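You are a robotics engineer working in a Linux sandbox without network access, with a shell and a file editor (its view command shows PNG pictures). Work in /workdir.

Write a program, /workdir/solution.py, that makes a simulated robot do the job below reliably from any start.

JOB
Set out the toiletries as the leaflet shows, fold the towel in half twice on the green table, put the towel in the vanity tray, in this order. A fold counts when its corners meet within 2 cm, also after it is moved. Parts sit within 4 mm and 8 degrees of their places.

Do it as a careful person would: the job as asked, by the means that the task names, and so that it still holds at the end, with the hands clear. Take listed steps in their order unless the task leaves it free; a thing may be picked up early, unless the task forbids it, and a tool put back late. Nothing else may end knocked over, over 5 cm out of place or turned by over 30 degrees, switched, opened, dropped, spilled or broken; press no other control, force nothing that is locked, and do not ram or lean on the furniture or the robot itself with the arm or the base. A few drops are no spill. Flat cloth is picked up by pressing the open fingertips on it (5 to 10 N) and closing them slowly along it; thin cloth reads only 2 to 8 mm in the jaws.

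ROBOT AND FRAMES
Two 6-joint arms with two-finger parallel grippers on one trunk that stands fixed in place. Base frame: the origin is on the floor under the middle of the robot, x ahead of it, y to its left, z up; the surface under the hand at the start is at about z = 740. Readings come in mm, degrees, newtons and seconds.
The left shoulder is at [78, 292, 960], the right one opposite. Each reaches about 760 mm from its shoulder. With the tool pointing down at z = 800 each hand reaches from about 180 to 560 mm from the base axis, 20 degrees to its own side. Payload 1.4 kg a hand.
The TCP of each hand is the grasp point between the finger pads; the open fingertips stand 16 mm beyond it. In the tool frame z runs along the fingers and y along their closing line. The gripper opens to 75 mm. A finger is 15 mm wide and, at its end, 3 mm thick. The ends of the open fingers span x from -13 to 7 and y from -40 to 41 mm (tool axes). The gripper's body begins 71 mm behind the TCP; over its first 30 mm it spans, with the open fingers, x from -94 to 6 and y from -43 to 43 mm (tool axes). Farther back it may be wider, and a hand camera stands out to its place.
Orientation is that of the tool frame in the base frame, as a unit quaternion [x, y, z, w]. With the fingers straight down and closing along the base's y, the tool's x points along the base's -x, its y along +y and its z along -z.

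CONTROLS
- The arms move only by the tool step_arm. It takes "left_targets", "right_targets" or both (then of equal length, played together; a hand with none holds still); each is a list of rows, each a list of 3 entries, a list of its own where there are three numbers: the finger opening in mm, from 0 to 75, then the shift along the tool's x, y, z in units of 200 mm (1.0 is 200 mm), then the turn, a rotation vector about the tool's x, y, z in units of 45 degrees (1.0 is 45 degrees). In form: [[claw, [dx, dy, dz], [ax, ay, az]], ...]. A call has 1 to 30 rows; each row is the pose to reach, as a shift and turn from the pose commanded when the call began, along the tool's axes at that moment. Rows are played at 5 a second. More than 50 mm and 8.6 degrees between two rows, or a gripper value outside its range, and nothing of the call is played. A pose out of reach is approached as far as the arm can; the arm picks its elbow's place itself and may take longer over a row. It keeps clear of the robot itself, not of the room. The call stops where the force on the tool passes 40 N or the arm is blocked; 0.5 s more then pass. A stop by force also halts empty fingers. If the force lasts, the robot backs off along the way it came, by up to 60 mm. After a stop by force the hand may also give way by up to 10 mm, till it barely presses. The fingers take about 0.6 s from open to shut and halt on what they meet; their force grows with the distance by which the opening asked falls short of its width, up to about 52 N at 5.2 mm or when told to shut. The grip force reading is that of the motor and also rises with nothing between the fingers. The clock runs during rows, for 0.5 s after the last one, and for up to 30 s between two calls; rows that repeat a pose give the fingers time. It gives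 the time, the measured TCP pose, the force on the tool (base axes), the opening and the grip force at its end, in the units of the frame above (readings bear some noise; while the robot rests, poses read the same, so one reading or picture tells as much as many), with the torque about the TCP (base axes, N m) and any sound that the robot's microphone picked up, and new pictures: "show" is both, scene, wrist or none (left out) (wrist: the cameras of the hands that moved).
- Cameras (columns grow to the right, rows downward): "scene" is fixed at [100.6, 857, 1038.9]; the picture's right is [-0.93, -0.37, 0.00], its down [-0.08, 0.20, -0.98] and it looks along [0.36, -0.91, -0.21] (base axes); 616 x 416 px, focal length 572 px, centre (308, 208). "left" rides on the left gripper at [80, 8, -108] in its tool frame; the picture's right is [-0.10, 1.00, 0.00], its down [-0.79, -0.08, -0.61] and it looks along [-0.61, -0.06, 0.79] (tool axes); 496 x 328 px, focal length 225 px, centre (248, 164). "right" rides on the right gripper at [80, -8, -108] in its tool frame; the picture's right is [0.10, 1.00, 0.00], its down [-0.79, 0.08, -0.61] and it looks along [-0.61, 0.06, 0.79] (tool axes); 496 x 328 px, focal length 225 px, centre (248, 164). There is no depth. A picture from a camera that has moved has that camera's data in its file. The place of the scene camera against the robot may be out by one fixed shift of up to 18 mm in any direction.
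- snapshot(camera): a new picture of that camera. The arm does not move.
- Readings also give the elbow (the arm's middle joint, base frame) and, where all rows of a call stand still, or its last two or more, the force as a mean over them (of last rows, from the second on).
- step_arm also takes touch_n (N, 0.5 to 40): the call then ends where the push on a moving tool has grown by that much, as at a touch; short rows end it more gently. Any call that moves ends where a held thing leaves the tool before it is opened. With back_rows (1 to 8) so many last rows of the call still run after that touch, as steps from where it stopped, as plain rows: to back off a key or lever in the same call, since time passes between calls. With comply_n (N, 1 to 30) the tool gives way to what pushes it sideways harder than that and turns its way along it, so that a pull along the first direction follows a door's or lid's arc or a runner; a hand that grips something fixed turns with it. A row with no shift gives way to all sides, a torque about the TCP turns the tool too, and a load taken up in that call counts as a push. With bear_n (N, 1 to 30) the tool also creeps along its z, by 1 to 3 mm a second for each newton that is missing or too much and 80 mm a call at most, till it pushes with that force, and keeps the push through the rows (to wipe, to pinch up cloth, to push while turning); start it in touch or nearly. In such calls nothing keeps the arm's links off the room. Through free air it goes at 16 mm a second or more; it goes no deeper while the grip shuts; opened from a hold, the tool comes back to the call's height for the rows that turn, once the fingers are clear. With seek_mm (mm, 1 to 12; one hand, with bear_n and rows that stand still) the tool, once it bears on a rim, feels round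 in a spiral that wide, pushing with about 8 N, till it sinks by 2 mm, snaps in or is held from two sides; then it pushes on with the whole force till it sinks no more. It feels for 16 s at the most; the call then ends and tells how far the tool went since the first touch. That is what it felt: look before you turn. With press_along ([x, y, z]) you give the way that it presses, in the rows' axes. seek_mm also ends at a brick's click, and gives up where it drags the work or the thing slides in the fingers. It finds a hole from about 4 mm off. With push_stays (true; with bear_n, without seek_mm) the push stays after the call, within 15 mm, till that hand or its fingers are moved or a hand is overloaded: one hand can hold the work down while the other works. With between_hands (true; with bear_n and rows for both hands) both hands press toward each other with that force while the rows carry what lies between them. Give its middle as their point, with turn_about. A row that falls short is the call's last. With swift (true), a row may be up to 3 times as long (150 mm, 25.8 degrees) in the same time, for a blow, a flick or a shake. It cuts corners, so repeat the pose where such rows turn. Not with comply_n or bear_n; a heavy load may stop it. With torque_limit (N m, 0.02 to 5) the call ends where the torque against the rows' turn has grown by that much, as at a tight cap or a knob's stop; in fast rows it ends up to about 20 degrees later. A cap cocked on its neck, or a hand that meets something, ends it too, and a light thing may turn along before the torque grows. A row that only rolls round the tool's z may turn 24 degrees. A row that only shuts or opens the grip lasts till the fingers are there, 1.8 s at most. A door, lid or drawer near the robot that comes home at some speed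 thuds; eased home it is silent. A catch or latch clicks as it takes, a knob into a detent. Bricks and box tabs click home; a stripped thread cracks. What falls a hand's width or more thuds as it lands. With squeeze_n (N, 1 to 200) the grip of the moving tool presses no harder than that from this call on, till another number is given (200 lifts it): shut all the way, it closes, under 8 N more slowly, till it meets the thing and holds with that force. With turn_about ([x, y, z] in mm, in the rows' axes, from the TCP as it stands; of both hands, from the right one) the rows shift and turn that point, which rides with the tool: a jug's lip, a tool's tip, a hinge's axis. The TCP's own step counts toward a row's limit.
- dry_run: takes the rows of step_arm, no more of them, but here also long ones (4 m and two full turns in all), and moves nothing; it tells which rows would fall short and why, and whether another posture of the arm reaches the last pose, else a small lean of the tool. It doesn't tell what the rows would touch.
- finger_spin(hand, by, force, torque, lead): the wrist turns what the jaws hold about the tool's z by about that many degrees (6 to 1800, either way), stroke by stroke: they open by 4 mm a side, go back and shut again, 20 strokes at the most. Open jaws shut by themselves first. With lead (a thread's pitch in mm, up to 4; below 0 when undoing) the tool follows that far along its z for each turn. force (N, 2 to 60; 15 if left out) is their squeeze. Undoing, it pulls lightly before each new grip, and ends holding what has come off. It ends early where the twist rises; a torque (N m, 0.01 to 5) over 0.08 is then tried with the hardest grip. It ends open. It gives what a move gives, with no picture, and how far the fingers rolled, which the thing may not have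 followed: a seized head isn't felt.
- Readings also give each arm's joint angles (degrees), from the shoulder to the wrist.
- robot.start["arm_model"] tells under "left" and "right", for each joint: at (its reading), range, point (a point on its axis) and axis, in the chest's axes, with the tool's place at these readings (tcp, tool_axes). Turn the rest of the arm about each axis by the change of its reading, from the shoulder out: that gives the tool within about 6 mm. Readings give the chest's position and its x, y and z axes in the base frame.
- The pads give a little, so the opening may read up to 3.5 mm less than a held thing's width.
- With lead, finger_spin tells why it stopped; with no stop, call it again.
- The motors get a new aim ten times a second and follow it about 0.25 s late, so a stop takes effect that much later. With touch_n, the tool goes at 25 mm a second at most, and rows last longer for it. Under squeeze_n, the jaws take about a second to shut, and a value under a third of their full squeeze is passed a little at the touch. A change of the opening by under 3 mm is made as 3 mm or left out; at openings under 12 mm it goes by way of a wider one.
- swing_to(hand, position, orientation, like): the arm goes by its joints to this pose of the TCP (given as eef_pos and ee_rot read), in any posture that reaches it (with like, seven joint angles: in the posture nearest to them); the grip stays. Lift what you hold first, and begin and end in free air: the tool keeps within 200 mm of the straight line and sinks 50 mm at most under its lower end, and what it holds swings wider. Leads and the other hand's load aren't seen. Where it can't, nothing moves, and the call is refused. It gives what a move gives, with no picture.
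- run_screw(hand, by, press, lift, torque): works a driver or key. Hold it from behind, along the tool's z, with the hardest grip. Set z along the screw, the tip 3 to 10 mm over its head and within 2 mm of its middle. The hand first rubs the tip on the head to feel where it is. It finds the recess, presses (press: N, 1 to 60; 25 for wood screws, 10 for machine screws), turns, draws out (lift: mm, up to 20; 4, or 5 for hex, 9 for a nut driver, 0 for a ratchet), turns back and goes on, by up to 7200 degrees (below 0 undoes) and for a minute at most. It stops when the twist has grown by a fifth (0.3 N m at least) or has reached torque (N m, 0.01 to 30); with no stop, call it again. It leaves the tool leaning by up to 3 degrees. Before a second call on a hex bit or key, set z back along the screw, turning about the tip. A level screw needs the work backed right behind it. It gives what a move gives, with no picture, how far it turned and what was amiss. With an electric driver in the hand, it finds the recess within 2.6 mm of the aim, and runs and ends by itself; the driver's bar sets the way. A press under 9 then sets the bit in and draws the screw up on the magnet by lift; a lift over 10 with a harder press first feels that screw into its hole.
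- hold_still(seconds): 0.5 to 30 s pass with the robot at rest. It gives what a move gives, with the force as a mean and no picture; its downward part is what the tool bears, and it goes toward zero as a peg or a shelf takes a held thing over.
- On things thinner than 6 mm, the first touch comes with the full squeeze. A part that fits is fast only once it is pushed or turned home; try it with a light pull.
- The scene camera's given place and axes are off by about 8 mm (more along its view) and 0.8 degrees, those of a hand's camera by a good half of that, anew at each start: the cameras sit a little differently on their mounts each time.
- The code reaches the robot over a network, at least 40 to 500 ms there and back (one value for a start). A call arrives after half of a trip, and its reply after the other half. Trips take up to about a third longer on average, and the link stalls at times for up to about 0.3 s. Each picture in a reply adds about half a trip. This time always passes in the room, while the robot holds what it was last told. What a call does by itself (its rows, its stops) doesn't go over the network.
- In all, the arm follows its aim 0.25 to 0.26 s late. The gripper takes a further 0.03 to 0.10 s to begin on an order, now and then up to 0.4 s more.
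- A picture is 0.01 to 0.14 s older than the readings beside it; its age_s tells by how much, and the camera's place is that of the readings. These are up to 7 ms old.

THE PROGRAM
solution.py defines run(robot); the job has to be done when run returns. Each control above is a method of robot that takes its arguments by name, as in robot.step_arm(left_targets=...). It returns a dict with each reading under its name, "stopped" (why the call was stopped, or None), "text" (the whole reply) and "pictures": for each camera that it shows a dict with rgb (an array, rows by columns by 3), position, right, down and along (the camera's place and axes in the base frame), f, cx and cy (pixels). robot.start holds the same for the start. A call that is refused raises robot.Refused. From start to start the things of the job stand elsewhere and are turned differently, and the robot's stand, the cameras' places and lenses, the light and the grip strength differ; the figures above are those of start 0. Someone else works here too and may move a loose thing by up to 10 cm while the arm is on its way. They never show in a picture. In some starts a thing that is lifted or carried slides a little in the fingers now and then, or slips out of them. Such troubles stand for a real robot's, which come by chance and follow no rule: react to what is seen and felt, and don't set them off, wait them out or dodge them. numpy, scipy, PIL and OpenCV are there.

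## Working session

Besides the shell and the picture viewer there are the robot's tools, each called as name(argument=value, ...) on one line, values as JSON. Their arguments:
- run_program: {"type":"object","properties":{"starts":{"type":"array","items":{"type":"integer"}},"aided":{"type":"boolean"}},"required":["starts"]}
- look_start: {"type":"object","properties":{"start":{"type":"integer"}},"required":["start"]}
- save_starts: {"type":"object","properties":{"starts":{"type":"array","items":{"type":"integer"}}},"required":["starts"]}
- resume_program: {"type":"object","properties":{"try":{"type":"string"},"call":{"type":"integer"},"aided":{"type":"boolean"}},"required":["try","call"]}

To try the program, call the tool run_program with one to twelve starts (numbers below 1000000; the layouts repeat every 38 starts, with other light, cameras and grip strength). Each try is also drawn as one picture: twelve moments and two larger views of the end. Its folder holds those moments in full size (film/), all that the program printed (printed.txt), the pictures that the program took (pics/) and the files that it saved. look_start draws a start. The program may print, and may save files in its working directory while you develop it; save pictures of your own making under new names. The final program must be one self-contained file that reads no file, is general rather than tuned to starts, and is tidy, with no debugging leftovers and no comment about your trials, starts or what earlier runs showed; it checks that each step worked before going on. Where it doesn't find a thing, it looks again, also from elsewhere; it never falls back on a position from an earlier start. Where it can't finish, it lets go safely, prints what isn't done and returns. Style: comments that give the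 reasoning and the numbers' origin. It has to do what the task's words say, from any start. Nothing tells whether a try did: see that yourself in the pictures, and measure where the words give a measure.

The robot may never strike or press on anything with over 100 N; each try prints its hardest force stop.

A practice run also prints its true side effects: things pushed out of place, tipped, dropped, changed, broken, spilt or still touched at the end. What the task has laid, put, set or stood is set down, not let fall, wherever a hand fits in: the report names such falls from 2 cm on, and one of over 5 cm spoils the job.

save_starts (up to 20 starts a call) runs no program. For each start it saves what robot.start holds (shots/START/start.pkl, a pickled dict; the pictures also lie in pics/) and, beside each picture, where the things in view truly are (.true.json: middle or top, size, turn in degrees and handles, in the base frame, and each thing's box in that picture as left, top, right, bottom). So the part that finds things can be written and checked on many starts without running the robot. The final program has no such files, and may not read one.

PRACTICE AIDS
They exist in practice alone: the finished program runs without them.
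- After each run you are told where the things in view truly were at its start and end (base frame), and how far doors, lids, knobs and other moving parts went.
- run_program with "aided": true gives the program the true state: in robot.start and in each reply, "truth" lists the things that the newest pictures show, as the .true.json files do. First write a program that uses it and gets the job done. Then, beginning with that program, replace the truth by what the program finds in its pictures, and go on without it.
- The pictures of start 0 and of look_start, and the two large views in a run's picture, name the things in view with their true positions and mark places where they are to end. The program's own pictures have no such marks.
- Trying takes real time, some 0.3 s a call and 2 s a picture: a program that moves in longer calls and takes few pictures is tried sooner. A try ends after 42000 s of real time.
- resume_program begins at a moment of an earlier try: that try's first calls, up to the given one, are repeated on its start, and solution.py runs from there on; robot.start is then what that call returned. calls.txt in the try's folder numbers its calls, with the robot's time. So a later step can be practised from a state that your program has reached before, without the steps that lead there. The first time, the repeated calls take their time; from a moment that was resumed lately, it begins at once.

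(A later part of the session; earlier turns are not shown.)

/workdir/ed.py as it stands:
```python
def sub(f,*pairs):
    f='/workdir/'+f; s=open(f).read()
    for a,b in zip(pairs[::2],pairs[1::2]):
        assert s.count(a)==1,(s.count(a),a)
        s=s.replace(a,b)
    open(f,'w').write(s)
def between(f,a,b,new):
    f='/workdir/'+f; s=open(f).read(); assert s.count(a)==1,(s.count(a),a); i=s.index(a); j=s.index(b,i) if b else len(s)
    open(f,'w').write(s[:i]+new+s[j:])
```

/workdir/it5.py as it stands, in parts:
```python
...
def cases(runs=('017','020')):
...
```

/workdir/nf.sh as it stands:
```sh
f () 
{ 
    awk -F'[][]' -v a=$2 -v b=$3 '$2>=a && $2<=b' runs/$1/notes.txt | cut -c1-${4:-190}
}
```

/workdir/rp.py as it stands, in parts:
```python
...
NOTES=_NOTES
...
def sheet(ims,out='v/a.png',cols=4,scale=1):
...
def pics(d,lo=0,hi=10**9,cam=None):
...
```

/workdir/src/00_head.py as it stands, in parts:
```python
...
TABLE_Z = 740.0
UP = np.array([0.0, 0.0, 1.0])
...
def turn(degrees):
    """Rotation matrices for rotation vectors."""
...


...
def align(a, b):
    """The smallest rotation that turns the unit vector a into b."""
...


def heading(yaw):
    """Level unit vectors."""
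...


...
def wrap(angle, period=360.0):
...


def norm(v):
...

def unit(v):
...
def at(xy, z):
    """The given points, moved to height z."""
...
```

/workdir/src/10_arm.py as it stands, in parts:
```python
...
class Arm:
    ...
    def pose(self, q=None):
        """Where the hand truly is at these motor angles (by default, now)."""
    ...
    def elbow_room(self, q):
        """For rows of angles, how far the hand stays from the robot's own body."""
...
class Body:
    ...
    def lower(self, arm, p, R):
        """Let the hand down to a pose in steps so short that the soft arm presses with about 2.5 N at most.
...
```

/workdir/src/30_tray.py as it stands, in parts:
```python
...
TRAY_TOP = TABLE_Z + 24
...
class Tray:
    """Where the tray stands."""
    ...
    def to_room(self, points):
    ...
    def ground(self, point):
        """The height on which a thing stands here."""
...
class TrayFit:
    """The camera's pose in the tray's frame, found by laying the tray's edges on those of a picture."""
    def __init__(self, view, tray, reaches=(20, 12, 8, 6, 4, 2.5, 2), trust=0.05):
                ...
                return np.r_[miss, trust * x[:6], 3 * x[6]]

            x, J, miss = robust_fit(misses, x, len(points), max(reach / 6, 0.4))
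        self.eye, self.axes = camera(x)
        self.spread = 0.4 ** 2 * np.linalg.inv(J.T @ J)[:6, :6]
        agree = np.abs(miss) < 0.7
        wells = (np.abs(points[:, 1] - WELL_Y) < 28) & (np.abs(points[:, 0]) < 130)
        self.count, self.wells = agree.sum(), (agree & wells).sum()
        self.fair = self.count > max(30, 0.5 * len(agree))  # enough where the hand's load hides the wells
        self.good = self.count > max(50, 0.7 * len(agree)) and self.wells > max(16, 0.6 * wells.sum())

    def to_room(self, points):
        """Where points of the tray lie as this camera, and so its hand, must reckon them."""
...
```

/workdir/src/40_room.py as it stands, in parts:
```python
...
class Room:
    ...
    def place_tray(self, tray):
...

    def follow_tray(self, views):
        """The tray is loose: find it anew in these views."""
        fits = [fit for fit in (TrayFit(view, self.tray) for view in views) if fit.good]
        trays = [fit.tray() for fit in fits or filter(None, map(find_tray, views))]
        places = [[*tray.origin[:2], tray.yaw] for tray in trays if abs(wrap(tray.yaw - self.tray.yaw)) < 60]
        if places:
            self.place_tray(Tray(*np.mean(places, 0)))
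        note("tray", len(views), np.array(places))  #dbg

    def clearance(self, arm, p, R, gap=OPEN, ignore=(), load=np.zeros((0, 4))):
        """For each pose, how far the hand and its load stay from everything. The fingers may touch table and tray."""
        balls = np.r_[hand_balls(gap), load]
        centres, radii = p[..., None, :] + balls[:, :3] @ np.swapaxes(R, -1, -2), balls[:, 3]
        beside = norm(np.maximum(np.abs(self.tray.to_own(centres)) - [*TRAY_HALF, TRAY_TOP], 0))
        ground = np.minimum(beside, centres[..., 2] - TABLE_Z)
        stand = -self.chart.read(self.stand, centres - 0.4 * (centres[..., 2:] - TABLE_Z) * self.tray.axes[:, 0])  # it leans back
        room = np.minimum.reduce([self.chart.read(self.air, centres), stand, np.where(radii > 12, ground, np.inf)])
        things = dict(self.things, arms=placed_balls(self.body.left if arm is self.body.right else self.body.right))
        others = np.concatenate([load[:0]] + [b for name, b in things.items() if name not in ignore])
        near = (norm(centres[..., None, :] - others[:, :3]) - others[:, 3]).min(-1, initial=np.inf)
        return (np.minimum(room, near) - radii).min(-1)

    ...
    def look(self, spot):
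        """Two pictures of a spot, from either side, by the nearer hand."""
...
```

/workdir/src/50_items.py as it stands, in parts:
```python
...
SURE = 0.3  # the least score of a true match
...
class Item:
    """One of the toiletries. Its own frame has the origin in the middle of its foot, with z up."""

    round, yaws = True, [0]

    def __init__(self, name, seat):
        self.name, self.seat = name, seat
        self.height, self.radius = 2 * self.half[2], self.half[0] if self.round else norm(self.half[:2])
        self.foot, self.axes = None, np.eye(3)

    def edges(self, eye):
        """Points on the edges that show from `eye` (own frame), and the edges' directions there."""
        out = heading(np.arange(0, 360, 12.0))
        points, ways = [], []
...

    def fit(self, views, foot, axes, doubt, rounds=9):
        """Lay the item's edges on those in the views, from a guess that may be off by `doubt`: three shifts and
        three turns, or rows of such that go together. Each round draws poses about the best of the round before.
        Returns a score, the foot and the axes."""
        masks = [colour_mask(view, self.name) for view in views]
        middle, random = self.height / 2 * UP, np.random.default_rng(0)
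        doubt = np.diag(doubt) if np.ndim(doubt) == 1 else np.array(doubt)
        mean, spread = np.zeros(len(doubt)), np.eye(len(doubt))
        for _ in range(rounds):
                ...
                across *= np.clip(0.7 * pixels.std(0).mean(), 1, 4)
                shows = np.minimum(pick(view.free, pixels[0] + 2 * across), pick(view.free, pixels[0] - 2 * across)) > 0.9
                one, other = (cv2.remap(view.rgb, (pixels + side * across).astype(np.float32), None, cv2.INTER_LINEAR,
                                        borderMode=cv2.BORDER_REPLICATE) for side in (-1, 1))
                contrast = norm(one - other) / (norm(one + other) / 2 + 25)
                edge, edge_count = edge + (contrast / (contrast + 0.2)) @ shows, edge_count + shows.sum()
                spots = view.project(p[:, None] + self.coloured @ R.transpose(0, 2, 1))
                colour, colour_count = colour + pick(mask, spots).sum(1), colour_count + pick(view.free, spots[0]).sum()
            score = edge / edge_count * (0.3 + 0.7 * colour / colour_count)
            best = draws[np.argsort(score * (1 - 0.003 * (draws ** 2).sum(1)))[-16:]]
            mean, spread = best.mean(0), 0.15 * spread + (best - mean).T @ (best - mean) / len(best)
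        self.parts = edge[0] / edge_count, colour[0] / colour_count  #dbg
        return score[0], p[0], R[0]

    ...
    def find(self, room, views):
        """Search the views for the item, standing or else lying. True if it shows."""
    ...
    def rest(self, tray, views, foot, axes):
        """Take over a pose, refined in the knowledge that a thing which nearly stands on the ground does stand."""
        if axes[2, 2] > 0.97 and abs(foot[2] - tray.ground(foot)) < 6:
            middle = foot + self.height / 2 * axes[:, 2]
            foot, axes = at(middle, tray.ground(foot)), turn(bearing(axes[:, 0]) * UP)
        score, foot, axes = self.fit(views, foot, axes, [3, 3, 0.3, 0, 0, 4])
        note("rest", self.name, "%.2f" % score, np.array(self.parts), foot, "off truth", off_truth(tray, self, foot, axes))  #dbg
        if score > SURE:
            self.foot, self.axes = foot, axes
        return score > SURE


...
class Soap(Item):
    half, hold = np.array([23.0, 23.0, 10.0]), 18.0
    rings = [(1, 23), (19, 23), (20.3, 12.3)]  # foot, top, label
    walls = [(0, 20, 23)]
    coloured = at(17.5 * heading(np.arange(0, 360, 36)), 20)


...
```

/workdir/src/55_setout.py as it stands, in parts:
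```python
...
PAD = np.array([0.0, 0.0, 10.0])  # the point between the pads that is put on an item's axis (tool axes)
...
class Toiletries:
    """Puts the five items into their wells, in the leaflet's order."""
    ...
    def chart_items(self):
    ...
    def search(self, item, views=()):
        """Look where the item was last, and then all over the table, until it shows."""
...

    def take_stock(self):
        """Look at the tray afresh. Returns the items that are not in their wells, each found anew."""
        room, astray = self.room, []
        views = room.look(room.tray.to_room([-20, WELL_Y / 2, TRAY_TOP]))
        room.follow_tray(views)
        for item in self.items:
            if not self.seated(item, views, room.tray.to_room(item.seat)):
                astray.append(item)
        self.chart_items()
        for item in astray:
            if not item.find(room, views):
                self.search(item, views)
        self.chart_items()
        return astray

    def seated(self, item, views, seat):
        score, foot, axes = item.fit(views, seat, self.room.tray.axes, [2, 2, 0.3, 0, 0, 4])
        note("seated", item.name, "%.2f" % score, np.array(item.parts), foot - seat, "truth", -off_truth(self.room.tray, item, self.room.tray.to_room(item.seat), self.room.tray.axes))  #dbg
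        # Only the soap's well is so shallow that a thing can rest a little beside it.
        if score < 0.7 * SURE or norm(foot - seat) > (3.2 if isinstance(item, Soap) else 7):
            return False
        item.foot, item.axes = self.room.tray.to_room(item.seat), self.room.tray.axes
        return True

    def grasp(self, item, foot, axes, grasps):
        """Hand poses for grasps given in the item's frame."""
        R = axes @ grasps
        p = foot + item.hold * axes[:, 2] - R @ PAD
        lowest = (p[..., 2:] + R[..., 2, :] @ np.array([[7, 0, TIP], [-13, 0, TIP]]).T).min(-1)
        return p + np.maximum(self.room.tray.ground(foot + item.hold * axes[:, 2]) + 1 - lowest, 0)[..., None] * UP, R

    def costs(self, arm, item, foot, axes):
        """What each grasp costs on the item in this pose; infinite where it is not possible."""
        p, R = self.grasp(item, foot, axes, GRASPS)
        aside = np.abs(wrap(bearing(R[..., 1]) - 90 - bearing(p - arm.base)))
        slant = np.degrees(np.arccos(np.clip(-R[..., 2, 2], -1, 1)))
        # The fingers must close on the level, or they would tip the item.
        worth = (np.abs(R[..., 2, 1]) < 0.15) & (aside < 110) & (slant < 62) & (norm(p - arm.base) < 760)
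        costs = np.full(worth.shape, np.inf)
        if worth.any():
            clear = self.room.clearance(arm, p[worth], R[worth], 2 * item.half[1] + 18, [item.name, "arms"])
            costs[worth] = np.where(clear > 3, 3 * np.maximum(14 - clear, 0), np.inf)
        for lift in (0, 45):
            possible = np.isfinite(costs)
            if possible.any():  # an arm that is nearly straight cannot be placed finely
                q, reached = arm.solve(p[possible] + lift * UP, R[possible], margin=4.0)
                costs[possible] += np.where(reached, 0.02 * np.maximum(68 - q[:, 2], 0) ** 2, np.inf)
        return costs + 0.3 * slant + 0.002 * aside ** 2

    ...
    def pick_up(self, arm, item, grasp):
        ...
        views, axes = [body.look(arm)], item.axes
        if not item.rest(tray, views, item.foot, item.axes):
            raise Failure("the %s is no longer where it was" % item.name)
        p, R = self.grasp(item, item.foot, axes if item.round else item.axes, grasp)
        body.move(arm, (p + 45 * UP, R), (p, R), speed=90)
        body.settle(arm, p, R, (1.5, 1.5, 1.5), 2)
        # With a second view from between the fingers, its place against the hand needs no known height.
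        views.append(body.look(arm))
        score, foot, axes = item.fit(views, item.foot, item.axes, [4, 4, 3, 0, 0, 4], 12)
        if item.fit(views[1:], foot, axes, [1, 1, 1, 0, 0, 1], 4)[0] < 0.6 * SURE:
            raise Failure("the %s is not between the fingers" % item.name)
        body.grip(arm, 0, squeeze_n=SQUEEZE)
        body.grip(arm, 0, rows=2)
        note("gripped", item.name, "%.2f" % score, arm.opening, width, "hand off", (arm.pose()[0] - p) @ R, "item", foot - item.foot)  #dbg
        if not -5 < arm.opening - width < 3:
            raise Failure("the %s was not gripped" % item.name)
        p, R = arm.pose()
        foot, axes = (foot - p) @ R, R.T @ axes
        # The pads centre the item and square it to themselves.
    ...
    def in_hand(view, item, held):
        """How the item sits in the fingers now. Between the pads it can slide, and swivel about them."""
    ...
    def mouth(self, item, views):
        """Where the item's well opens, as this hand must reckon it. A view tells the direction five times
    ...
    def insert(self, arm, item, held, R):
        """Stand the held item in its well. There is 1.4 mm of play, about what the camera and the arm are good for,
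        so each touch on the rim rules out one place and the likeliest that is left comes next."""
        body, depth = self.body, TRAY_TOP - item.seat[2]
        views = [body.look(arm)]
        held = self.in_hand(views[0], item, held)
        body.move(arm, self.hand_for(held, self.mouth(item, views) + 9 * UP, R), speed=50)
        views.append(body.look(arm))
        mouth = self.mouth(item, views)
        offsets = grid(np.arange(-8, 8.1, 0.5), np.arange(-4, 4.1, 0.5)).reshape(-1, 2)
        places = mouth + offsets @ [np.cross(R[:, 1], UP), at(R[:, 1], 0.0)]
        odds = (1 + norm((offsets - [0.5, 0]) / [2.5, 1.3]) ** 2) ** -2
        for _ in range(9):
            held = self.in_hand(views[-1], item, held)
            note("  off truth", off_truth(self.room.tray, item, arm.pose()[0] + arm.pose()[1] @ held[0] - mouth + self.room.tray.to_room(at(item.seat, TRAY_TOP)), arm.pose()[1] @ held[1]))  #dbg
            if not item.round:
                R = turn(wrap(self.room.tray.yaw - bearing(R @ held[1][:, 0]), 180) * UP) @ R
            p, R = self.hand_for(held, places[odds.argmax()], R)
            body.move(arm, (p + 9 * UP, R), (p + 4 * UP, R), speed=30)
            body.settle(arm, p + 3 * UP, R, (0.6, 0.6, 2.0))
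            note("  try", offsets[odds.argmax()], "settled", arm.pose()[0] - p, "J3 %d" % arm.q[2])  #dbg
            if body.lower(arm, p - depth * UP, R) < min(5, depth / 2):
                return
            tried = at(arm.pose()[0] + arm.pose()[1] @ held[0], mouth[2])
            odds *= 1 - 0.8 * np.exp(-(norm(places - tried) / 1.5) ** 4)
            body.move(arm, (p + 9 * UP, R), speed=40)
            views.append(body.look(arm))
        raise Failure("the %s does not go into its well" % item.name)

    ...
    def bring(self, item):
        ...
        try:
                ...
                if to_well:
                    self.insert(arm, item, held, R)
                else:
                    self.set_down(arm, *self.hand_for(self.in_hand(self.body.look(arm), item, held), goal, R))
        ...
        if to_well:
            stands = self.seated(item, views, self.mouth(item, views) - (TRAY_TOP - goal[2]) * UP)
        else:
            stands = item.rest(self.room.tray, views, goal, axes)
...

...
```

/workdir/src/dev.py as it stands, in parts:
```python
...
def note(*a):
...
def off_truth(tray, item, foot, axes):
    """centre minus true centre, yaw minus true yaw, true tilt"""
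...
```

```bash
cd /workdir && cat > /tmp/p.py <<'E'
import sys; sys.path.insert(0,'/workdir')
from ed import *
between('src/55_setout.py','''        """How the item sits in the fingers now.''','    def mouth','''        """How the item sits in the fingers now. It may have slid down, or swivelled about the pads."""
        p, R = view.arm.pose(view.q)
        foot, axes, pad = p + R @ held[0], R @ held[1], p + R @ PAD
        results = [item.fit([view], foot, axes, [0.8, 0.8, 0.6, 0.5, 0.5, 0.5])]
        guesses = [(0, 0), (4, 0), (8, 0), (12, 0), (16, 0), (21, 0), (0, -7), (0, 7)]
        for slide, swivel in guesses:
            swung = turn(swivel * R[:, 1])
            results.append(item.fit([view], pad + swung @ (foot - pad) - slide * UP, swung @ axes, [1.2, 1.2, 2, 0.5, 0.5, 0.5]))
        # One picture can mislead, so a change has to fit it clearly better.
        favour = [1.12] + [0.9 if swivel else 1.0 for _, swivel in guesses]
        best = np.argmax([result[0] for result in results] * np.array(favour))
        note("in hand", np.array([r[0] for r in results]), results[best][1] - foot, np.degrees(results[best][2][:2, 2] - axes[:2, 2]), "SLID" if best else "")  #dbg
        _, foot, axes = results[best]
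        return (foot - p) @ R, R.T @ axes

''')
E
python3 /tmp/p.py; cat > it6.py <<'E'
from it5 import *
E=[]
for d,it,tray,va,vb,(p,R),ve,c0,c1,tilt in cases():
    pe,Re=ve.arm.pose(ve.q); F=np.array([np.cross(Re[:,1],UP),Re[:,1],UP])
    sc,foot,axes=it.fit([va,vb],*it.fit([va],it.foot,it.axes,[3,3,.3,0,0,4])[1:],[4,4,3,0,0,4],12)
    foot, axes = (foot - p) @ R, R.T @ axes
    across = unit(np.array([0, 1, 0]) - axes[1, 2] * axes[:, 2]) if it.round else axes @ np.round(axes[1])
    axes, h = align(across, [0, 1, 0]) @ axes, (foot + it.hold * axes[:, 2]) * [1, 0, 1]
    held=Toiletries.in_hand(ve,it,(h - it.hold * axes[:, 2],axes))
    fit=max((TrayFit(ve, tray, (20, 12, 8, 6, 4, 2.5, 2)[skip:], trust=0.3) for skip in (0, 2)),key=lambda fit: fit.count)
    m=fit.to_room(at(it.seat,TRAY_TOP))-tray.to_room(at(it.seat,TRAY_TOP))
    e=F@(pe+Re@(held[0]+it.height/2*held[1][:,2])-m-c1); E.append(e)
    if 'SLID' in NOTES[-1] or np.abs(e).max()>3: print(d[2:],it.name[:4],'%.2f'%sc,e.round(1),tilt,fit.count,NOTES[-1][12:],flush=True)
E=np.array(E); print(len(E),np.median(E,0),np.percentile(np.abs(E-np.median(E,0)),[50,80,95],axis=0))
E
time python3 it6.py
```

```text
7_start1 loti 0.45 [  5.1 -10.3  -0.7] 1 42  [0.36 0.36 0.36 0.37 0.24 0.24 0.18 0.35 0.36] [ 0.13  0.5  -0.22] [0.58 0.04] 
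7_start3 mout 0.45 [ 3.5 -0.4 -0.2] 1 72  [0.29 0.3  0.29 0.25 0.29 0.29 0.29 0.26 0.26] [ 0.95 -0.61 -0.67] [0.12 1.29] 
0_start10 loti 0.46 [ 4.4  0.3 -0.9] 1 67  [0.47 0.47 0.47 0.47 0.3  0.3  0.3  0.36 0.43] [0.79 0.63 0.11] [ 0.4  -0.22] 
0_start10 mout 0.40 [ 3.4 -0.4 -0.9] 1 83  [0.47 0.47 0.47 0.46 0.33 0.33 0.25 0.38 0.43] [ 1.38 -0.59 -0.79] [0.59 0.8 ] 
0_start10 soap 0.61 [-1.9  0.3  3.1] 3 54  [0.52 0.52 0.52 0.51 0.5  0.32 0.32 0.51 0.42] [1.32 0.12 0.17] [-0.76  0.33] 
0_start11 loti 0.51 [ 3.  -0.  -0.4] 2 74  [0.48 0.48 0.48 0.48 0.26 0.26 0.26 0.37 0.42] [0.66 0.8  0.19] [ 0.06 -0.4 ] 
0_start14 loti 0.39 [ 4.2  0.1 -0.5] 1 76  [0.23 0.24 0.21 0.21 0.15 0.15 0.15 0.24 0.22] [-0.8   0.65  0.16] [ 1.33 -0.51] 
0_start14 mout 0.54 [  0.5  -0.2 -19.8] 1 95  [0.25 0.25 0.25 0.23 0.3  0.29 0.3  0.23 0.21] [ -1.13  -0.03 -18.83] [0.01 0.03] SLID
0_start19 loti 0.29 [0.1 0.4 1.2] 4 46  [0.27 0.36 0.37 0.37 0.34 0.33 0.28 0.25 0.32] [-1.8  -0.49 -8.24] [0.09 0.98] SLID
0_start2 mout 0.54 [ 2.1 -0.3 -0.8] 1 79  [0.19 0.54 0.55 0.55 0.55 0.55 0.55 0.43 0.46] [ -0.97   0.04 -11.99] [-0.26  0.07] SLID
0_start36 loti 0.48 [0.9 1.8 0. ] 1 62  [0.3  0.4  0.41 0.34 0.35 0.35 0.2  0.3  0.32] [ 1.64  0.56 -2.19] [0.18 2.95] SLID
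0_start36 mout 0.54 [3.3 0.4 0.2] 0 73  [0.2  0.51 0.52 0.52 0.51 0.51 0.33 0.46 0.47] [ 1.55  0.28 -5.75] [0.21 0.14] SLID
0_start5 mout 0.56 [ 3.4 -0.7 -0.3] 1 72  [0.43 0.43 0.43 0.43 0.25 0.25 0.22 0.36 0.41] [ 0.8   0.19 -0.4 ] [0.87 0.37] 
0_start5 dent 0.59 [ 3.1 -0.2 -1.9] 1 71  [0.34 0.34 0.56 0.57 0.58 0.59 0.59 0.35 0.45] [  1.42   0.49 -15.9 ] [-0.18 -0.53] SLID
115 [ 1.07 -0.17  0.06] [[0.95 0.35 0.64]
 [1.6  0.63 1.15]
 [2.33 1.06 1.77]]
real	1m5.246s
user	1m3.397s
sys	0m1.227s
```

```bash
cd /workdir && cat > /tmp/p.py <<'E'
import sys; sys.path.insert(0,'/workdir')
from ed import *
sub('src/50_items.py','def fit(self, views, foot, axes, doubt, rounds=9):','def fit(self, views, foot, axes, doubt, rounds=9, by_colour=0.7):',
'(0.3 + 0.7 * colour / colour_count)','(1 - by_colour * (1 - colour / colour_count))')
sub('src/55_setout.py','[0.8, 0.8, 0.6, 0.5, 0.5, 0.5])]','[0.8, 0.8, 0.6, 0.5, 0.5, 0.5], by_colour=0)]',
'''            results.append(item.fit([view], pad + swung @ (foot - pad) - slide * UP, swung @ axes, [1.2, 1.2, 2, 0.5, 0.5, 0.5]))
''','''            results.append(item.fit([view], pad + swung @ (foot - pad) - slide * UP, swung @ axes,
                                    [1.2, 1.2, 2, 0.5, 0.5, 0.5], by_colour=0))
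''','[(0, 0), (4, 0), (8, 0), (12, 0), (16, 0), (21, 0), (0, -7), (0, 7)]','[(0, 0), (6, 0), (12, 0), (19, 0), (0, -7), (0, 7)]')
E
python3 /tmp/p.py; python3 it6.py; sed 's/\[4,4,3,0,0,4\],12/[4,4,3,0,0,4],12,0/' it6.py > it7.py; python3 it7.py | tail -12;  source nf.sh; f 020_start19 96 150 130 | head -50
```

```text
7_start1 loti 0.45 [  5.1 -10.3  -0.7] 1 42  [0.47 0.47 0.47 0.26 0.29 0.42 0.47] [ 0.13  0.5  -0.22] [0.58 0.04] 
7_start9 loti 0.53 [-0.9 -1.   3.3] 0 76  [0.55 0.56 0.57 0.57 0.36 0.38 0.43] [-0.11  0.01 -0.32] [-1.08 -0.11] 
0_start10 loti 0.46 [ 4.4  0.3 -0.9] 1 67  [0.51 0.51 0.51 0.34 0.33 0.39 0.46] [0.81 0.63 0.12] [ 0.37 -0.22] 
0_start10 soap 0.61 [-1.9  0.3  3.1] 3 54  [0.56 0.56 0.56 0.39 0.39 0.56 0.46] [1.29 0.13 0.18] [-0.77  0.37] 
0_start11 loti 0.51 [ 3.  -0.  -0.4] 2 74  [0.52 0.52 0.52 0.28 0.3  0.4  0.46] [0.66 0.8  0.19] [ 0.06 -0.4 ] 
0_start14 loti 0.39 [3.6 0.2 0. ] 1 76  [0.56 0.57 0.57 0.3  0.39 0.44 0.51] [-0.49  0.62  0.67] [ 0.03 -0.41] 
0_start19 loti 0.29 [0.8 0.  1. ] 4 46  [0.29 0.55 0.56 0.56 0.56 0.4  0.55] [-1.47 -0.33 -8.43] [0.55 0.19] SLID
0_start2 mout 0.54 [ 1.9 -0.3 -0.6] 1 79  [0.33 0.3  0.6  0.6  0.6  0.36 0.39] [ -1.13   0.01 -11.76] [-0.3   0.11] SLID
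0_start36 mout 0.54 [3.2 0.4 0.2] 0 73  [0.33 0.56 0.56 0.55 0.38 0.5  0.52] [ 1.51  0.29 -5.71] [0.15 0.12] SLID
0_start5 dent 0.59 [ 3.1  0.1 -1.9] 1 71  [0.46 0.46 0.62 0.64 0.65 0.45 0.54] [  1.44   0.28 -15.93] [-0.21  0.12] SLID
115 [ 1.02 -0.18  0.22] [[0.85 0.34 0.55]
 [1.65 0.61 1.14]
 [2.05 1.01 1.92]]
7_start9 loti 0.55 [-0.9 -1.   3.3] 0 76  [0.55 0.56 0.57 0.57 0.36 0.41 0.43] [-0.15  0.04 -0.32] [-1.05 -0.13] 
0_start10 loti 0.48 [ 4.2  0.3 -0.8] 1 67  [0.52 0.52 0.51 0.34 0.34 0.38 0.45] [0.67 0.87 0.18] [ 0.37 -0.48] 
0_start10 soap 0.63 [-1.9  0.3  3.1] 3 54  [0.56 0.56 0.56 0.39 0.39 0.56 0.46] [1.29 0.13 0.18] [-0.77  0.37] 
0_start11 loti 0.53 [ 3.  -0.  -0.4] 2 74  [0.52 0.52 0.52 0.28 0.3  0.39 0.46] [0.64 0.78 0.19] [ 0.07 -0.39] 
0_start14 loti 0.60 [3.4 0.1 0.1] 1 76  [0.57 0.57 0.57 0.33 0.39 0.43 0.48] [0.27 0.58 0.16] [-0.12 -0.41] 
0_start19 loti 0.43 [ 0.9 -0.   0.9] 4 46  [0.29 0.55 0.56 0.56 0.56 0.44 0.52] [ 0.18 -0.31 -9.15] [0.71 0.14] SLID
0_start2 mout 0.56 [ 1.9 -0.3 -0.6] 1 79  [0.33 0.3  0.6  0.6  0.6  0.36 0.39] [ -1.13   0.01 -11.76] [-0.3   0.11] SLID
0_start36 mout 0.57 [3.2 0.4 0.2] 0 73  [0.33 0.56 0.56 0.55 0.38 0.5  0.52] [ 1.51  0.29 -5.71] [0.15 0.12] SLID
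0_start5 dent 0.61 [ 3.1  0.1 -1.9] 1 71  [0.46 0.46 0.62 0.64 0.65 0.45 0.54] [  1.44   0.28 -15.93] [-0.21  0.12] SLID
115 [ 0.9  -0.18  0.25] [[0.79 0.32 0.53]
 [1.57 0.59 1.12]
 [2.14 0.98 1.67]]
[102] gripped lotion 0.49 28.70 30.00 hand off [-2.57  0.29  0.55] item [ 1.25 -0.04 -0.36]
[106] in hand same 0.22 [-1.79 -0.51 -0.76] slid 0.25 [-12.53  -0.48  -1.96] [18.8   0.16] 
[106]   mouth 33 15 True [-1.83  1.63  4.67]
[109]   mouth 33 15 True [-1.83  1.63  4.67]
[109]   mouth 44 19 True [-2.13  2.67  3.08]
[109] in hand same 0.24 [-0.71 -0.25 -0.  ] slid 0.27 [-2.29 -0.25 -0.59] [ 5.55 -0.22] 
[109]   off truth [ 1.5 -0.8  0.3  0.   1. ]
[114]   try [0.5 0. ] settled [-1.01  0.09 -0.63] J3 53
[115]     lower [ 0.16 -0.96  6.26]
[116]     lower [-0.37 -0.64 -0.79]
[121]   mouth 3 0 False [ 0.8  -0.75  1.95]
[121] TROUBLE the tray is no longer where it was
[129] tray 2 [[602.9 207.9  44.7] [603.  206.2  44.9]]
[129] seated lotion 0.49 [0.51 0.94] [7.01 0.73 0.44] truth [ 0.6  0.8 -0.  -0.  -0. ]
[129] seated mouthwash 0.08 [0.26 0.  ] [-2.78  1.52 -0.02] truth [-316.2  -57.8   -8.    -0.    -0. ]
[129] seated bath gel 0.09 [0.29 0.  ] [-2.25  0.94  0.05] truth [-288.2  153.4   -8.    -0.    -0. ]
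[129] seated dental kit 0.09 [0.29 0.  ] [-4.5   1.3  -0.11] truth [-209.4  -39.5   -8.    -0.8   -0. ]
[129] seated soap 0.09 [0.31 0.  ] [-0.62 -3.82  0.12] truth [-64.2 -89.5 -18.   -0.   -0. ]
[129] find lotion 0.53 [0.56 0.94] [756.9 211.9 756.9] [-0.07  0.01  1.  ] [0.53]
[129] rest lotion 0.54 [0.56 0.94] [756.9 211.8 756.9] off truth [-0.8  0.8  8.8  0.   0. ]
[135] find mouthwash 0.46 [0.48 0.96] [403.2 118.2 746.9] [-0.    0.02  1.  ] [0.47]
[135] rest mouthwash 0.46 [0.48 0.96] [403.1 118.2 746.9] off truth [0.3 1.1 6.9 0.  0. ]
[135] find bath gel 0.18 [0.27 0.5 ] [538.9  99.1 738.7] [0.05 0.16 0.99] [0.18]
[135] find bath gel 0.22 [0.33 0.51] [603.   31.5 773.8] [-0.69  0.72 -0.11] [0.28 0.23 0.21 0.21 0.2  0.18 0.17]
[141] find bath gel 0.43 [0.54 0.72] [397.3 295.5 742.2] [-0.04  0.    1.  ] [0.41]
[141] rest bath gel 0.41 [0.54 0.67] [395.8 295.7 740.4] off truth [0.6 1.9 0.4 0.  0. ]
[147] find dental kit 0.38 [0.4  0.92] [436.3  68.1 747.7] [-0.01  0.02  1.  ] [0.36 0.33 0.27 0.27]
[147] rest dental kit 0.38 [0.4  0.92] [436.3  68.1 747.8] off truth [-2.6  3.3  7.8  0.   0. ]
[147] find soap 0.65 [0.67 0.95] [537.6 -26.5 747.5] [-0.    0.01  1.  ] [0.65]
[147] rest soap 0.65 [0.67 0.95] [537.6 -26.4 747.6] off truth [-3.5  0.4  7.6  0.   0. ]
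[147] plan lotion left pitch 55.00 yaws -4.46 -45.00 cost 109.69 direct
```

```bash
cd /workdir && cat > /tmp/p.py <<'E'
import sys; sys.path.insert(0,'/workdir')
from ed import *
sub('src/30_tray.py','''        self.fair = self.count > max(30, 0.5 * len(agree))  # enough where the hand's load hides the wells
''','''        self.share = (self.count + 5) / (free.all(1).sum() + 5)  # of the edges in the picture, how many are met
''')
E
python3 /tmp/p.py; cat > it7.py <<'E'
from it5 import *
A=[];B=[];rng=np.random.default_rng(0)
for d,it,tray,va,vb,(p,R),ve,c0,c1,tilt in cases():
    f=lambda t:max((TrayFit(ve, t, (20, 12, 8, 6, 4, 2.5, 2)[skip:], trust=0.3) for skip in (0, 2)),key=lambda fit: fit.count)
    a=f(tray); A.append(a.share); m=a.to_room(at(it.seat,TRAY_TOP))
    s=heading(rng.uniform(0,360))*rng.uniform(8,80); b=f(Tray(*(tray.origin+s)[:2],tray.yaw)); B.append([norm(s),b.share,norm(b.to_room(at(it.seat,TRAY_TOP))-m)])
B=np.array(B); print(np.sort(A)[:12],np.median(A)); print(np.sort(B[B[:,2]>4,1])[::-1][:25]); print(np.sort(B[B[:,2]<4,0]))
E
python3 it7.py
```

```text
[0.24 0.31 0.32 0.32 0.34 0.34 0.34 0.35 0.35 0.35 0.35 0.36] 0.5766423357664233
[0.69 0.65 0.64 0.62 0.59 0.55 0.54 0.54 0.54 0.53 0.52 0.52 0.51 0.5  0.5  0.49 0.47 0.47 0.47 0.46 0.46 0.46 0.45 0.43 0.43]
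[ 9.15  9.19 10.04 10.42 11.75 12.22 12.28 12.76 12.8  13.06 14.4  15.6  16.95 17.13 17.17 20.03 21.16 22.05 31.17]
```

```bash
cd /workdir && cat > /tmp/p.py <<'E'
import sys; sys.path.insert(0,'/workdir')
from ed import *
sub('src/30_tray.py','''        self.share = (self.count + 5) / (free.all(1).sum() + 5)  # of the edges in the picture, how many are met
''','''        self.fair = self.count + 5 > 0.2 * free.all(1).sum()  # enough where a load hides much of the tray
''')
between('src/40_room.py','    def follow_tray','    def clearance','''    def follow_tray(self, views):
        """The tray is loose: find it anew in these views, and let it correct their poses."""
        fits = [fit for fit in (TrayFit(view, self.tray) for view in views) if fit.good]
        fits = [fit for fit in fits or filter(None, map(find_tray, views)) if abs(wrap(fit.tray().yaw - self.tray.yaw)) < 60]
        if fits:
            self.place_tray(Tray(*np.mean([[*fit.tray().origin[:2], fit.tray().yaw] for fit in fits], 0)))
        note("tray", len(views), len(fits), self.tray.origin, self.tray.yaw)  #dbg
        for fit in fits:
            fit.view.eye, fit.view.axes = self.tray.to_room(fit.eye), self.tray.axes @ fit.axes
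        return bool(fits)

''')
sub('src/50_items.py','abs(foot[2] - tray.ground(foot)) < 6','abs(foot[2] - tray.ground(foot)) < (12 if tray.ground(foot) == TABLE_Z else 4)')
between('src/55_setout.py','    def take_stock','    def grasp(','''    def take_stock(self):
        """Look at the tray afresh. Returns the items that are not in their wells, each found anew."""
        room = self.room
        views = room.look(room.tray.to_room([-65, -45, TRAY_TOP]))
        room.follow_tray(views)
        astray = [item for item in self.items if not self.at_well(item, views, room.tray.to_room(item.seat))]
        missing = [item for item in astray if not item.find(room, views)]
        self.chart_items()
        for item in missing:
            self.search(item, views)
        return [item for item in self.items
                if norm(item.foot - room.tray.to_room(item.seat)) > item.leeway or item.axes[2, 2] < 0.99]

    def at_well(self, item, views, seat, sure=SURE):
        """Whether the item shows at its well, seated or leaning on the rim."""
        tray = self.room.tray
        score, foot, axes = item.fit(views, seat, tray.axes, [2, 2, 0.3, 0, 0, 4])
        note("at well", item.name, "%.2f" % score, np.array(item.parts), foot - seat, "truth", -off_truth(tray, item, tray.to_room(item.seat), tray.axes))  #dbg
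        if score > sure and norm(foot - seat) < item.leeway:
            item.foot, item.axes = tray.to_room(item.seat), tray.axes
            return True
        if len(views) < 2:
            return False
        score, foot, axes = item.fit(views, foot + 3 * UP, axes, [4, 4, 4, 10, 10, 6], 14)
        note("   leaning %.2f" % score, foot - seat, axes[:, 2])  #dbg
        if score > 1.3 * SURE:
            item.foot, item.axes = foot, axes
        return score > 1.3 * SURE

''')
sub('src/50_items.py','''    round, yaws = True, [0]
''','''    round, yaws = True, [0]
    leeway = 5.0  # seen this near to its seat, it can only be in the well
''','''10.0]), 18.0
''','''10.0]), 15.0
    leeway = 3.2  # its well is shallow, so it may rest on the rim close by
''')
sub('src/55_setout.py',
'''        return p + np.maximum(self.room.tray.ground(foot + item.hold * axes[:, 2]) + 1 - lowest, 0)[..., None] * UP, R
''','''        # The fingertips stay off the ground, and off the part of the item that goes into the well.
        floor = self.room.tray.ground(foot + item.hold * axes[:, 2]) + 1 + (TRAY_TOP - item.seat[2] + 2) * max(axes[2, 2], 0)
        return p + np.maximum(floor - lowest, 0)[..., None] * UP, R
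''',
'''        # The fingers must close on the level, or they would tip the item.
        worth = (np.abs(R[..., 2, 1]) < 0.15) &''','''        uneven = np.abs(R[..., 2, 1])  # how far from level the fingers close
        worth = (uneven < 0.15 + 0.3 * axes[2, 2]) &''',
'0.3 * slant + 0.002 * aside ** 2','0.3 * slant + 0.002 * aside ** 2 + 40 * uneven',
'''                costs[possible] += np.where(reached, 0.02 * np.maximum(68 - q[:, 2], 0) ** 2, np.inf)
''','''                cramped = 0.3 * np.maximum(50 - arm.elbow_room(q), 0)
                costs[possible] += np.where(reached, 0.02 * np.maximum(68 - q[:, 2], 0) ** 2 + cramped, np.inf)
''',
'''        score, foot, axes = item.fit(views, item.foot, item.axes, [4, 4, 3, 0, 0, 4], 12)
        if item.fit(views[1:], foot, axes, [1, 1, 1, 0, 0, 1], 4)[0] < 0.6 * SURE:
''','''        if np.median(views[1].light[views[1].free]) < 12:  # the camera is right over the robot's own base
            views.pop()
        score, foot, axes = item.fit(views, item.foot, item.axes, [4, 4, 3 * len(views) - 3, 0, 0, 4], 12, by_colour=0)
        note("  near score", item.fit(views[-1:], foot, axes, [1, 1, 1, 0, 0, 1], 4, by_colour=0)[0])  #dbg
        if item.fit(views[-1:], foot, axes, [1, 1, 1, 0, 0, 1], 4, by_colour=0)[0] < SURE:
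''',
'[0.5, 0]) / [2.5, 1.3]','[-0.5, 0]) / [2.5, 1.3]',
'''            if body.lower(arm, p - depth * UP, R) < min(5, depth / 2):
                return
''','''            if body.lower(arm, p - depth * UP, R) < min(5, depth / 2):
                return mouth - depth * UP
''',
'''                    self.insert(arm, item, held, R)
''','''                    goal = self.insert(arm, item, held, R)
''',
'''            stands = self.seated(item, views, self.mouth(item, views) - (TRAY_TOP - goal[2]) * UP)
''','''            stands = self.at_well(item, views, goal, 0.6 * SURE)  # it stands in the hand's shadow
''')
E
python3 /tmp/p.py; source nf.sh; grep -h -A4 "  try" runs/020_start{9,15}/notes.txt | grep "try\|lower" | cut -c1-70 | sed 's/^\[[0-9]*\] *//' | tr '\n' ' ' | sed 's/try/\ntry/g; s/lower//g'; echo; f 020_start5 150 215 150 | grep -v "seated\|find\|mouth" | head -24
```

```text
try [0.5 0. ] settled [ 2.95 -0.67  2.46] J3 66  [ 2.93 -0.04 14.94]  [ 2.63 -0.57 14.81]  [ 2.58  0.   14.55] 
try [0.5 0. ] settled [0.05 0.49 2.37] J3 67  [-0.78  0.32  8.72]  [-0.67  0.09 -0.82] 
try [0.5 0. ] settled [-2.33  0.55  1.54] J3 94  [-3.25  0.17 14.63]  [-3.01  0.62 14.6 ]  [-3.05  0.31 14.29] 
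try [0.5 0. ] settled [-1.11 -0.35  2.04] J3 94  [-2.63  0.3  14.21]  [-2.65 -0.3  13.67]  [-2.52  0.46 13.77] 
try [0.5 0. ] settled [-0.24  0.69  2.35] J3 95  [-1.02  0.08 14.21]  [-0.57  0.2  13.81]  [-0.74  0.15 13.86] 
try [1.5 0. ] settled [-0.46  0.05  2.49] J3 95  [-0.62  0.56  9.31]  [-0.73  0.38 -0.21] 
try [0.5 0. ] settled [-1.97  0.66  2.55] J3 96  [-0.19  0.35 10.27]  [-0.69  0.45  2.65]  [-0.84  0.28 -1.16] 
try [0.5 0. ] settled [-2.36 -0.04  2.52] J3 104  [-1.1  -0.06 12.31]  [-1.43  0.66  6.14]  [-1.49  0.03  1.27]  [-1.38  0.5   0.84] 
try [0.5 0. ] settled [-2.62  0.49  1.96] J3 153  [0.27 0.07 4.13]  [-2.66  0.39 -0.22] 
try [0.5 0. ] settled [-1.61  0.04  0.72] J3 82  [-1.21  0.47  7.42]  [-0.16  0.72  0.36] 
try [0.5 0. ] settled [-0.68  0.38  1.09] J3 65  [ 0.68 -0.11  8.37]  [0.63 0.23 0.48] 
try [0.5 0. ] settled [ 0.32 -0.39  2.18] J3 68  [-0.54  0.27  8.18]  [-0.5   0.04 -0.53] 
try [0.5 0. ] settled [-0.86 -0.16  5.09] J3 67  [ 0.55 -0.55 13.91]  [-0.46  0.01  5.04]  [-0.22 -0.04  0.48] 
try [0.5 0. ] settled [-0.42  0.26  3.48] J3 94  [-1.23  0.14  2.1 ]  [0.12 0.16 1.11]  [0.03 0.23 0.95] 
try [0.5 0. ] settled [1.15 0.17 3.42] J3 101  [1.15 0.08 8.01]  [1.32 0.1  7.83]  [1.38 0.16 8.  ] 
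try [0. 0.] settled [-3.12 -0.13  1.97] J3 101  [-2.2   0.28  2.6 ]  [-2.22 -0.16  2.24]  [-2.31  0.35  2.31] 
try [0.5 0. ] settled [0.28 0.3  2.51] J3 100  [ 0.64 -0.12  7.87]  [0.61 0.56 7.79] 
try [-0.5  0. ] settled [-0.44  0.36  3.38] J3 101  [-2.15  0.24  2.6 ]  [-1.5   0.12  2.51]  [-1.95 -0.04  2.  ] 
try [0.5 0. ] settled [-0.21  0.14  2.55] J3 101  [-1.73  0.07  2.25]  [-1.59  0.    1.99]  [-1.54  0.16  1.93] 
try [0.5 0. ] settled [-1.02 -0.42  2.44] J3 108  [-2.4   0.36  1.82]  [-2.01  0.05  1.48]  [-1.94  0.05  1.49] 
[150] in hand same 0.44 [-0.02 -0.35 -0.03] slid 0.44 [-0.12 -0.35 -0.03] [0.73 0.27] 
[150]   off truth [ 3.  -0.2 -0.4  0.   1. ]
[155]   try [0.5 0. ] settled [-3.04  0.07 -0.77] J3 69
[156]     lower [0.07 0.4  4.64]
[157]     lower [ 2.2   0.17 -0.96]
[162] plan bath gel right pitch 25.00 yaws 80.20 0.00 cost 23.17 direct
[167] rest bath gel 0.32 [0.35 0.89] [398.4 -80.7 739.9] off truth [-0.3  1.5 -0.1  0.   0. ]
[173] TROUBLE the bath gel is not between the fingers
[181] tray 2 [[ 576.2 -175.5   -0.3] [ 575.  -176.1   -0.1]]
[187] rest bath gel 0.31 [0.38 0.72] [398.2 -81.1 725.3] off truth [ -1.8  -2.6 -14.9   0.    0. ]
[193] rest dental kit 0.59 [0.6  0.96] [ 390.3 -137.9  740.1] off truth [-0.4 -1.7  0.1  0.3  0. ]
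[193] rest soap 0.32 [0.42 0.64] [545.9 113.6 740.2] off truth [ 62.  495.1   0.2   0.    0. ]
[193] plan bath gel right pitch 20.00 yaws 88.98 0.00 cost 41.04 direct
[197] rest bath gel 0.32 [0.35 0.89] [401.  -58.5 725.5] off truth [  1.2  20.  -14.7   0.    0. ]
[202] gripped bath gel 0.31 26.60 30.00 hand off [1.2  1.16 0.77] item [ 0.57  3.34 -1.08]
[206] in hand same 0.19 [-0.05  0.86  0.04] slid 0.26 [-21.56   1.02   6.47] [21.15 -1.54] SLID
[209] in hand same 0.28 [-0.78  1.    0.15] slid 0.35 [-6.62  1.05  3.29] [-2.77 -0.49] SLID
[209]   off truth [13.6 -0.4 -5.9  0.  16. ]
[214]   try [0.5 0. ] settled [-1.18 -0.21  1.8 ] J3 90
[215]     lower [0.59 0.24 9.36]
```

```bash
cd /workdir && python3 -c "
from rp import *
sheet(pics('020_start5',167,193),cols=4,scale=0.75)
"; grep -h "\] find" runs/0{17,20}_*/notes.txt | awk '{n=$3; s=$4; if (s ~ /^[a-z]/) s=$5; a[n]=a[n]" "s} END {for (k in a) print k, a[k]}' | python3 -c "
import sys
for l in sys.stdin:
    w=l.split(); print(w[0],' '.join(x[2:] for x in sorted(w[1:])))"
```

```text
mouthwash 37 39 44 45 46 48 48 48 49 49 49 50 50 51 51 51 52 52 52 52 55 55 55 55 55 56 57 57 58 58 58 58 59 60 60 61
lotion 31 43 43 43 46 48 49 49 49 50 51 52 52 53 53 53 54 54 54 56 56 56 57 58 65
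dental 14 15 16 16 16 18 18 23 25 28 28 32 33 38 40 41 41 42 42 43 44 45 46 46 46 47 48 48 50 51 51 52 53 53 54 55 55 56 57 58 58 58 59 59 59 60 60 61 62 63 63
bath 11 12 12 12 13 14 15 18 18 18 18 19 19 19 19 19 20 21 21 22 22 22 22 23 24 25 25 25 30 31 32 36 36 36 38 38 38 40 41 41 41 41 41 42 42 42 42 43 43 44 45 46 46 47 47 47 48 50 52 54 55 55 55 56 57 57 57 58
soap 14 16 16 17 20 21 21 26 30 32 36 39 39 43 50 50 54 58 59 60 60 60 61 61 62 62 62 62 63 63 63 64 64 64 65 65 65 65 65 65 66 66 66 66 66 66 66 66 67 69 70 70 71 73 74 74 74 74 74 75 75
```

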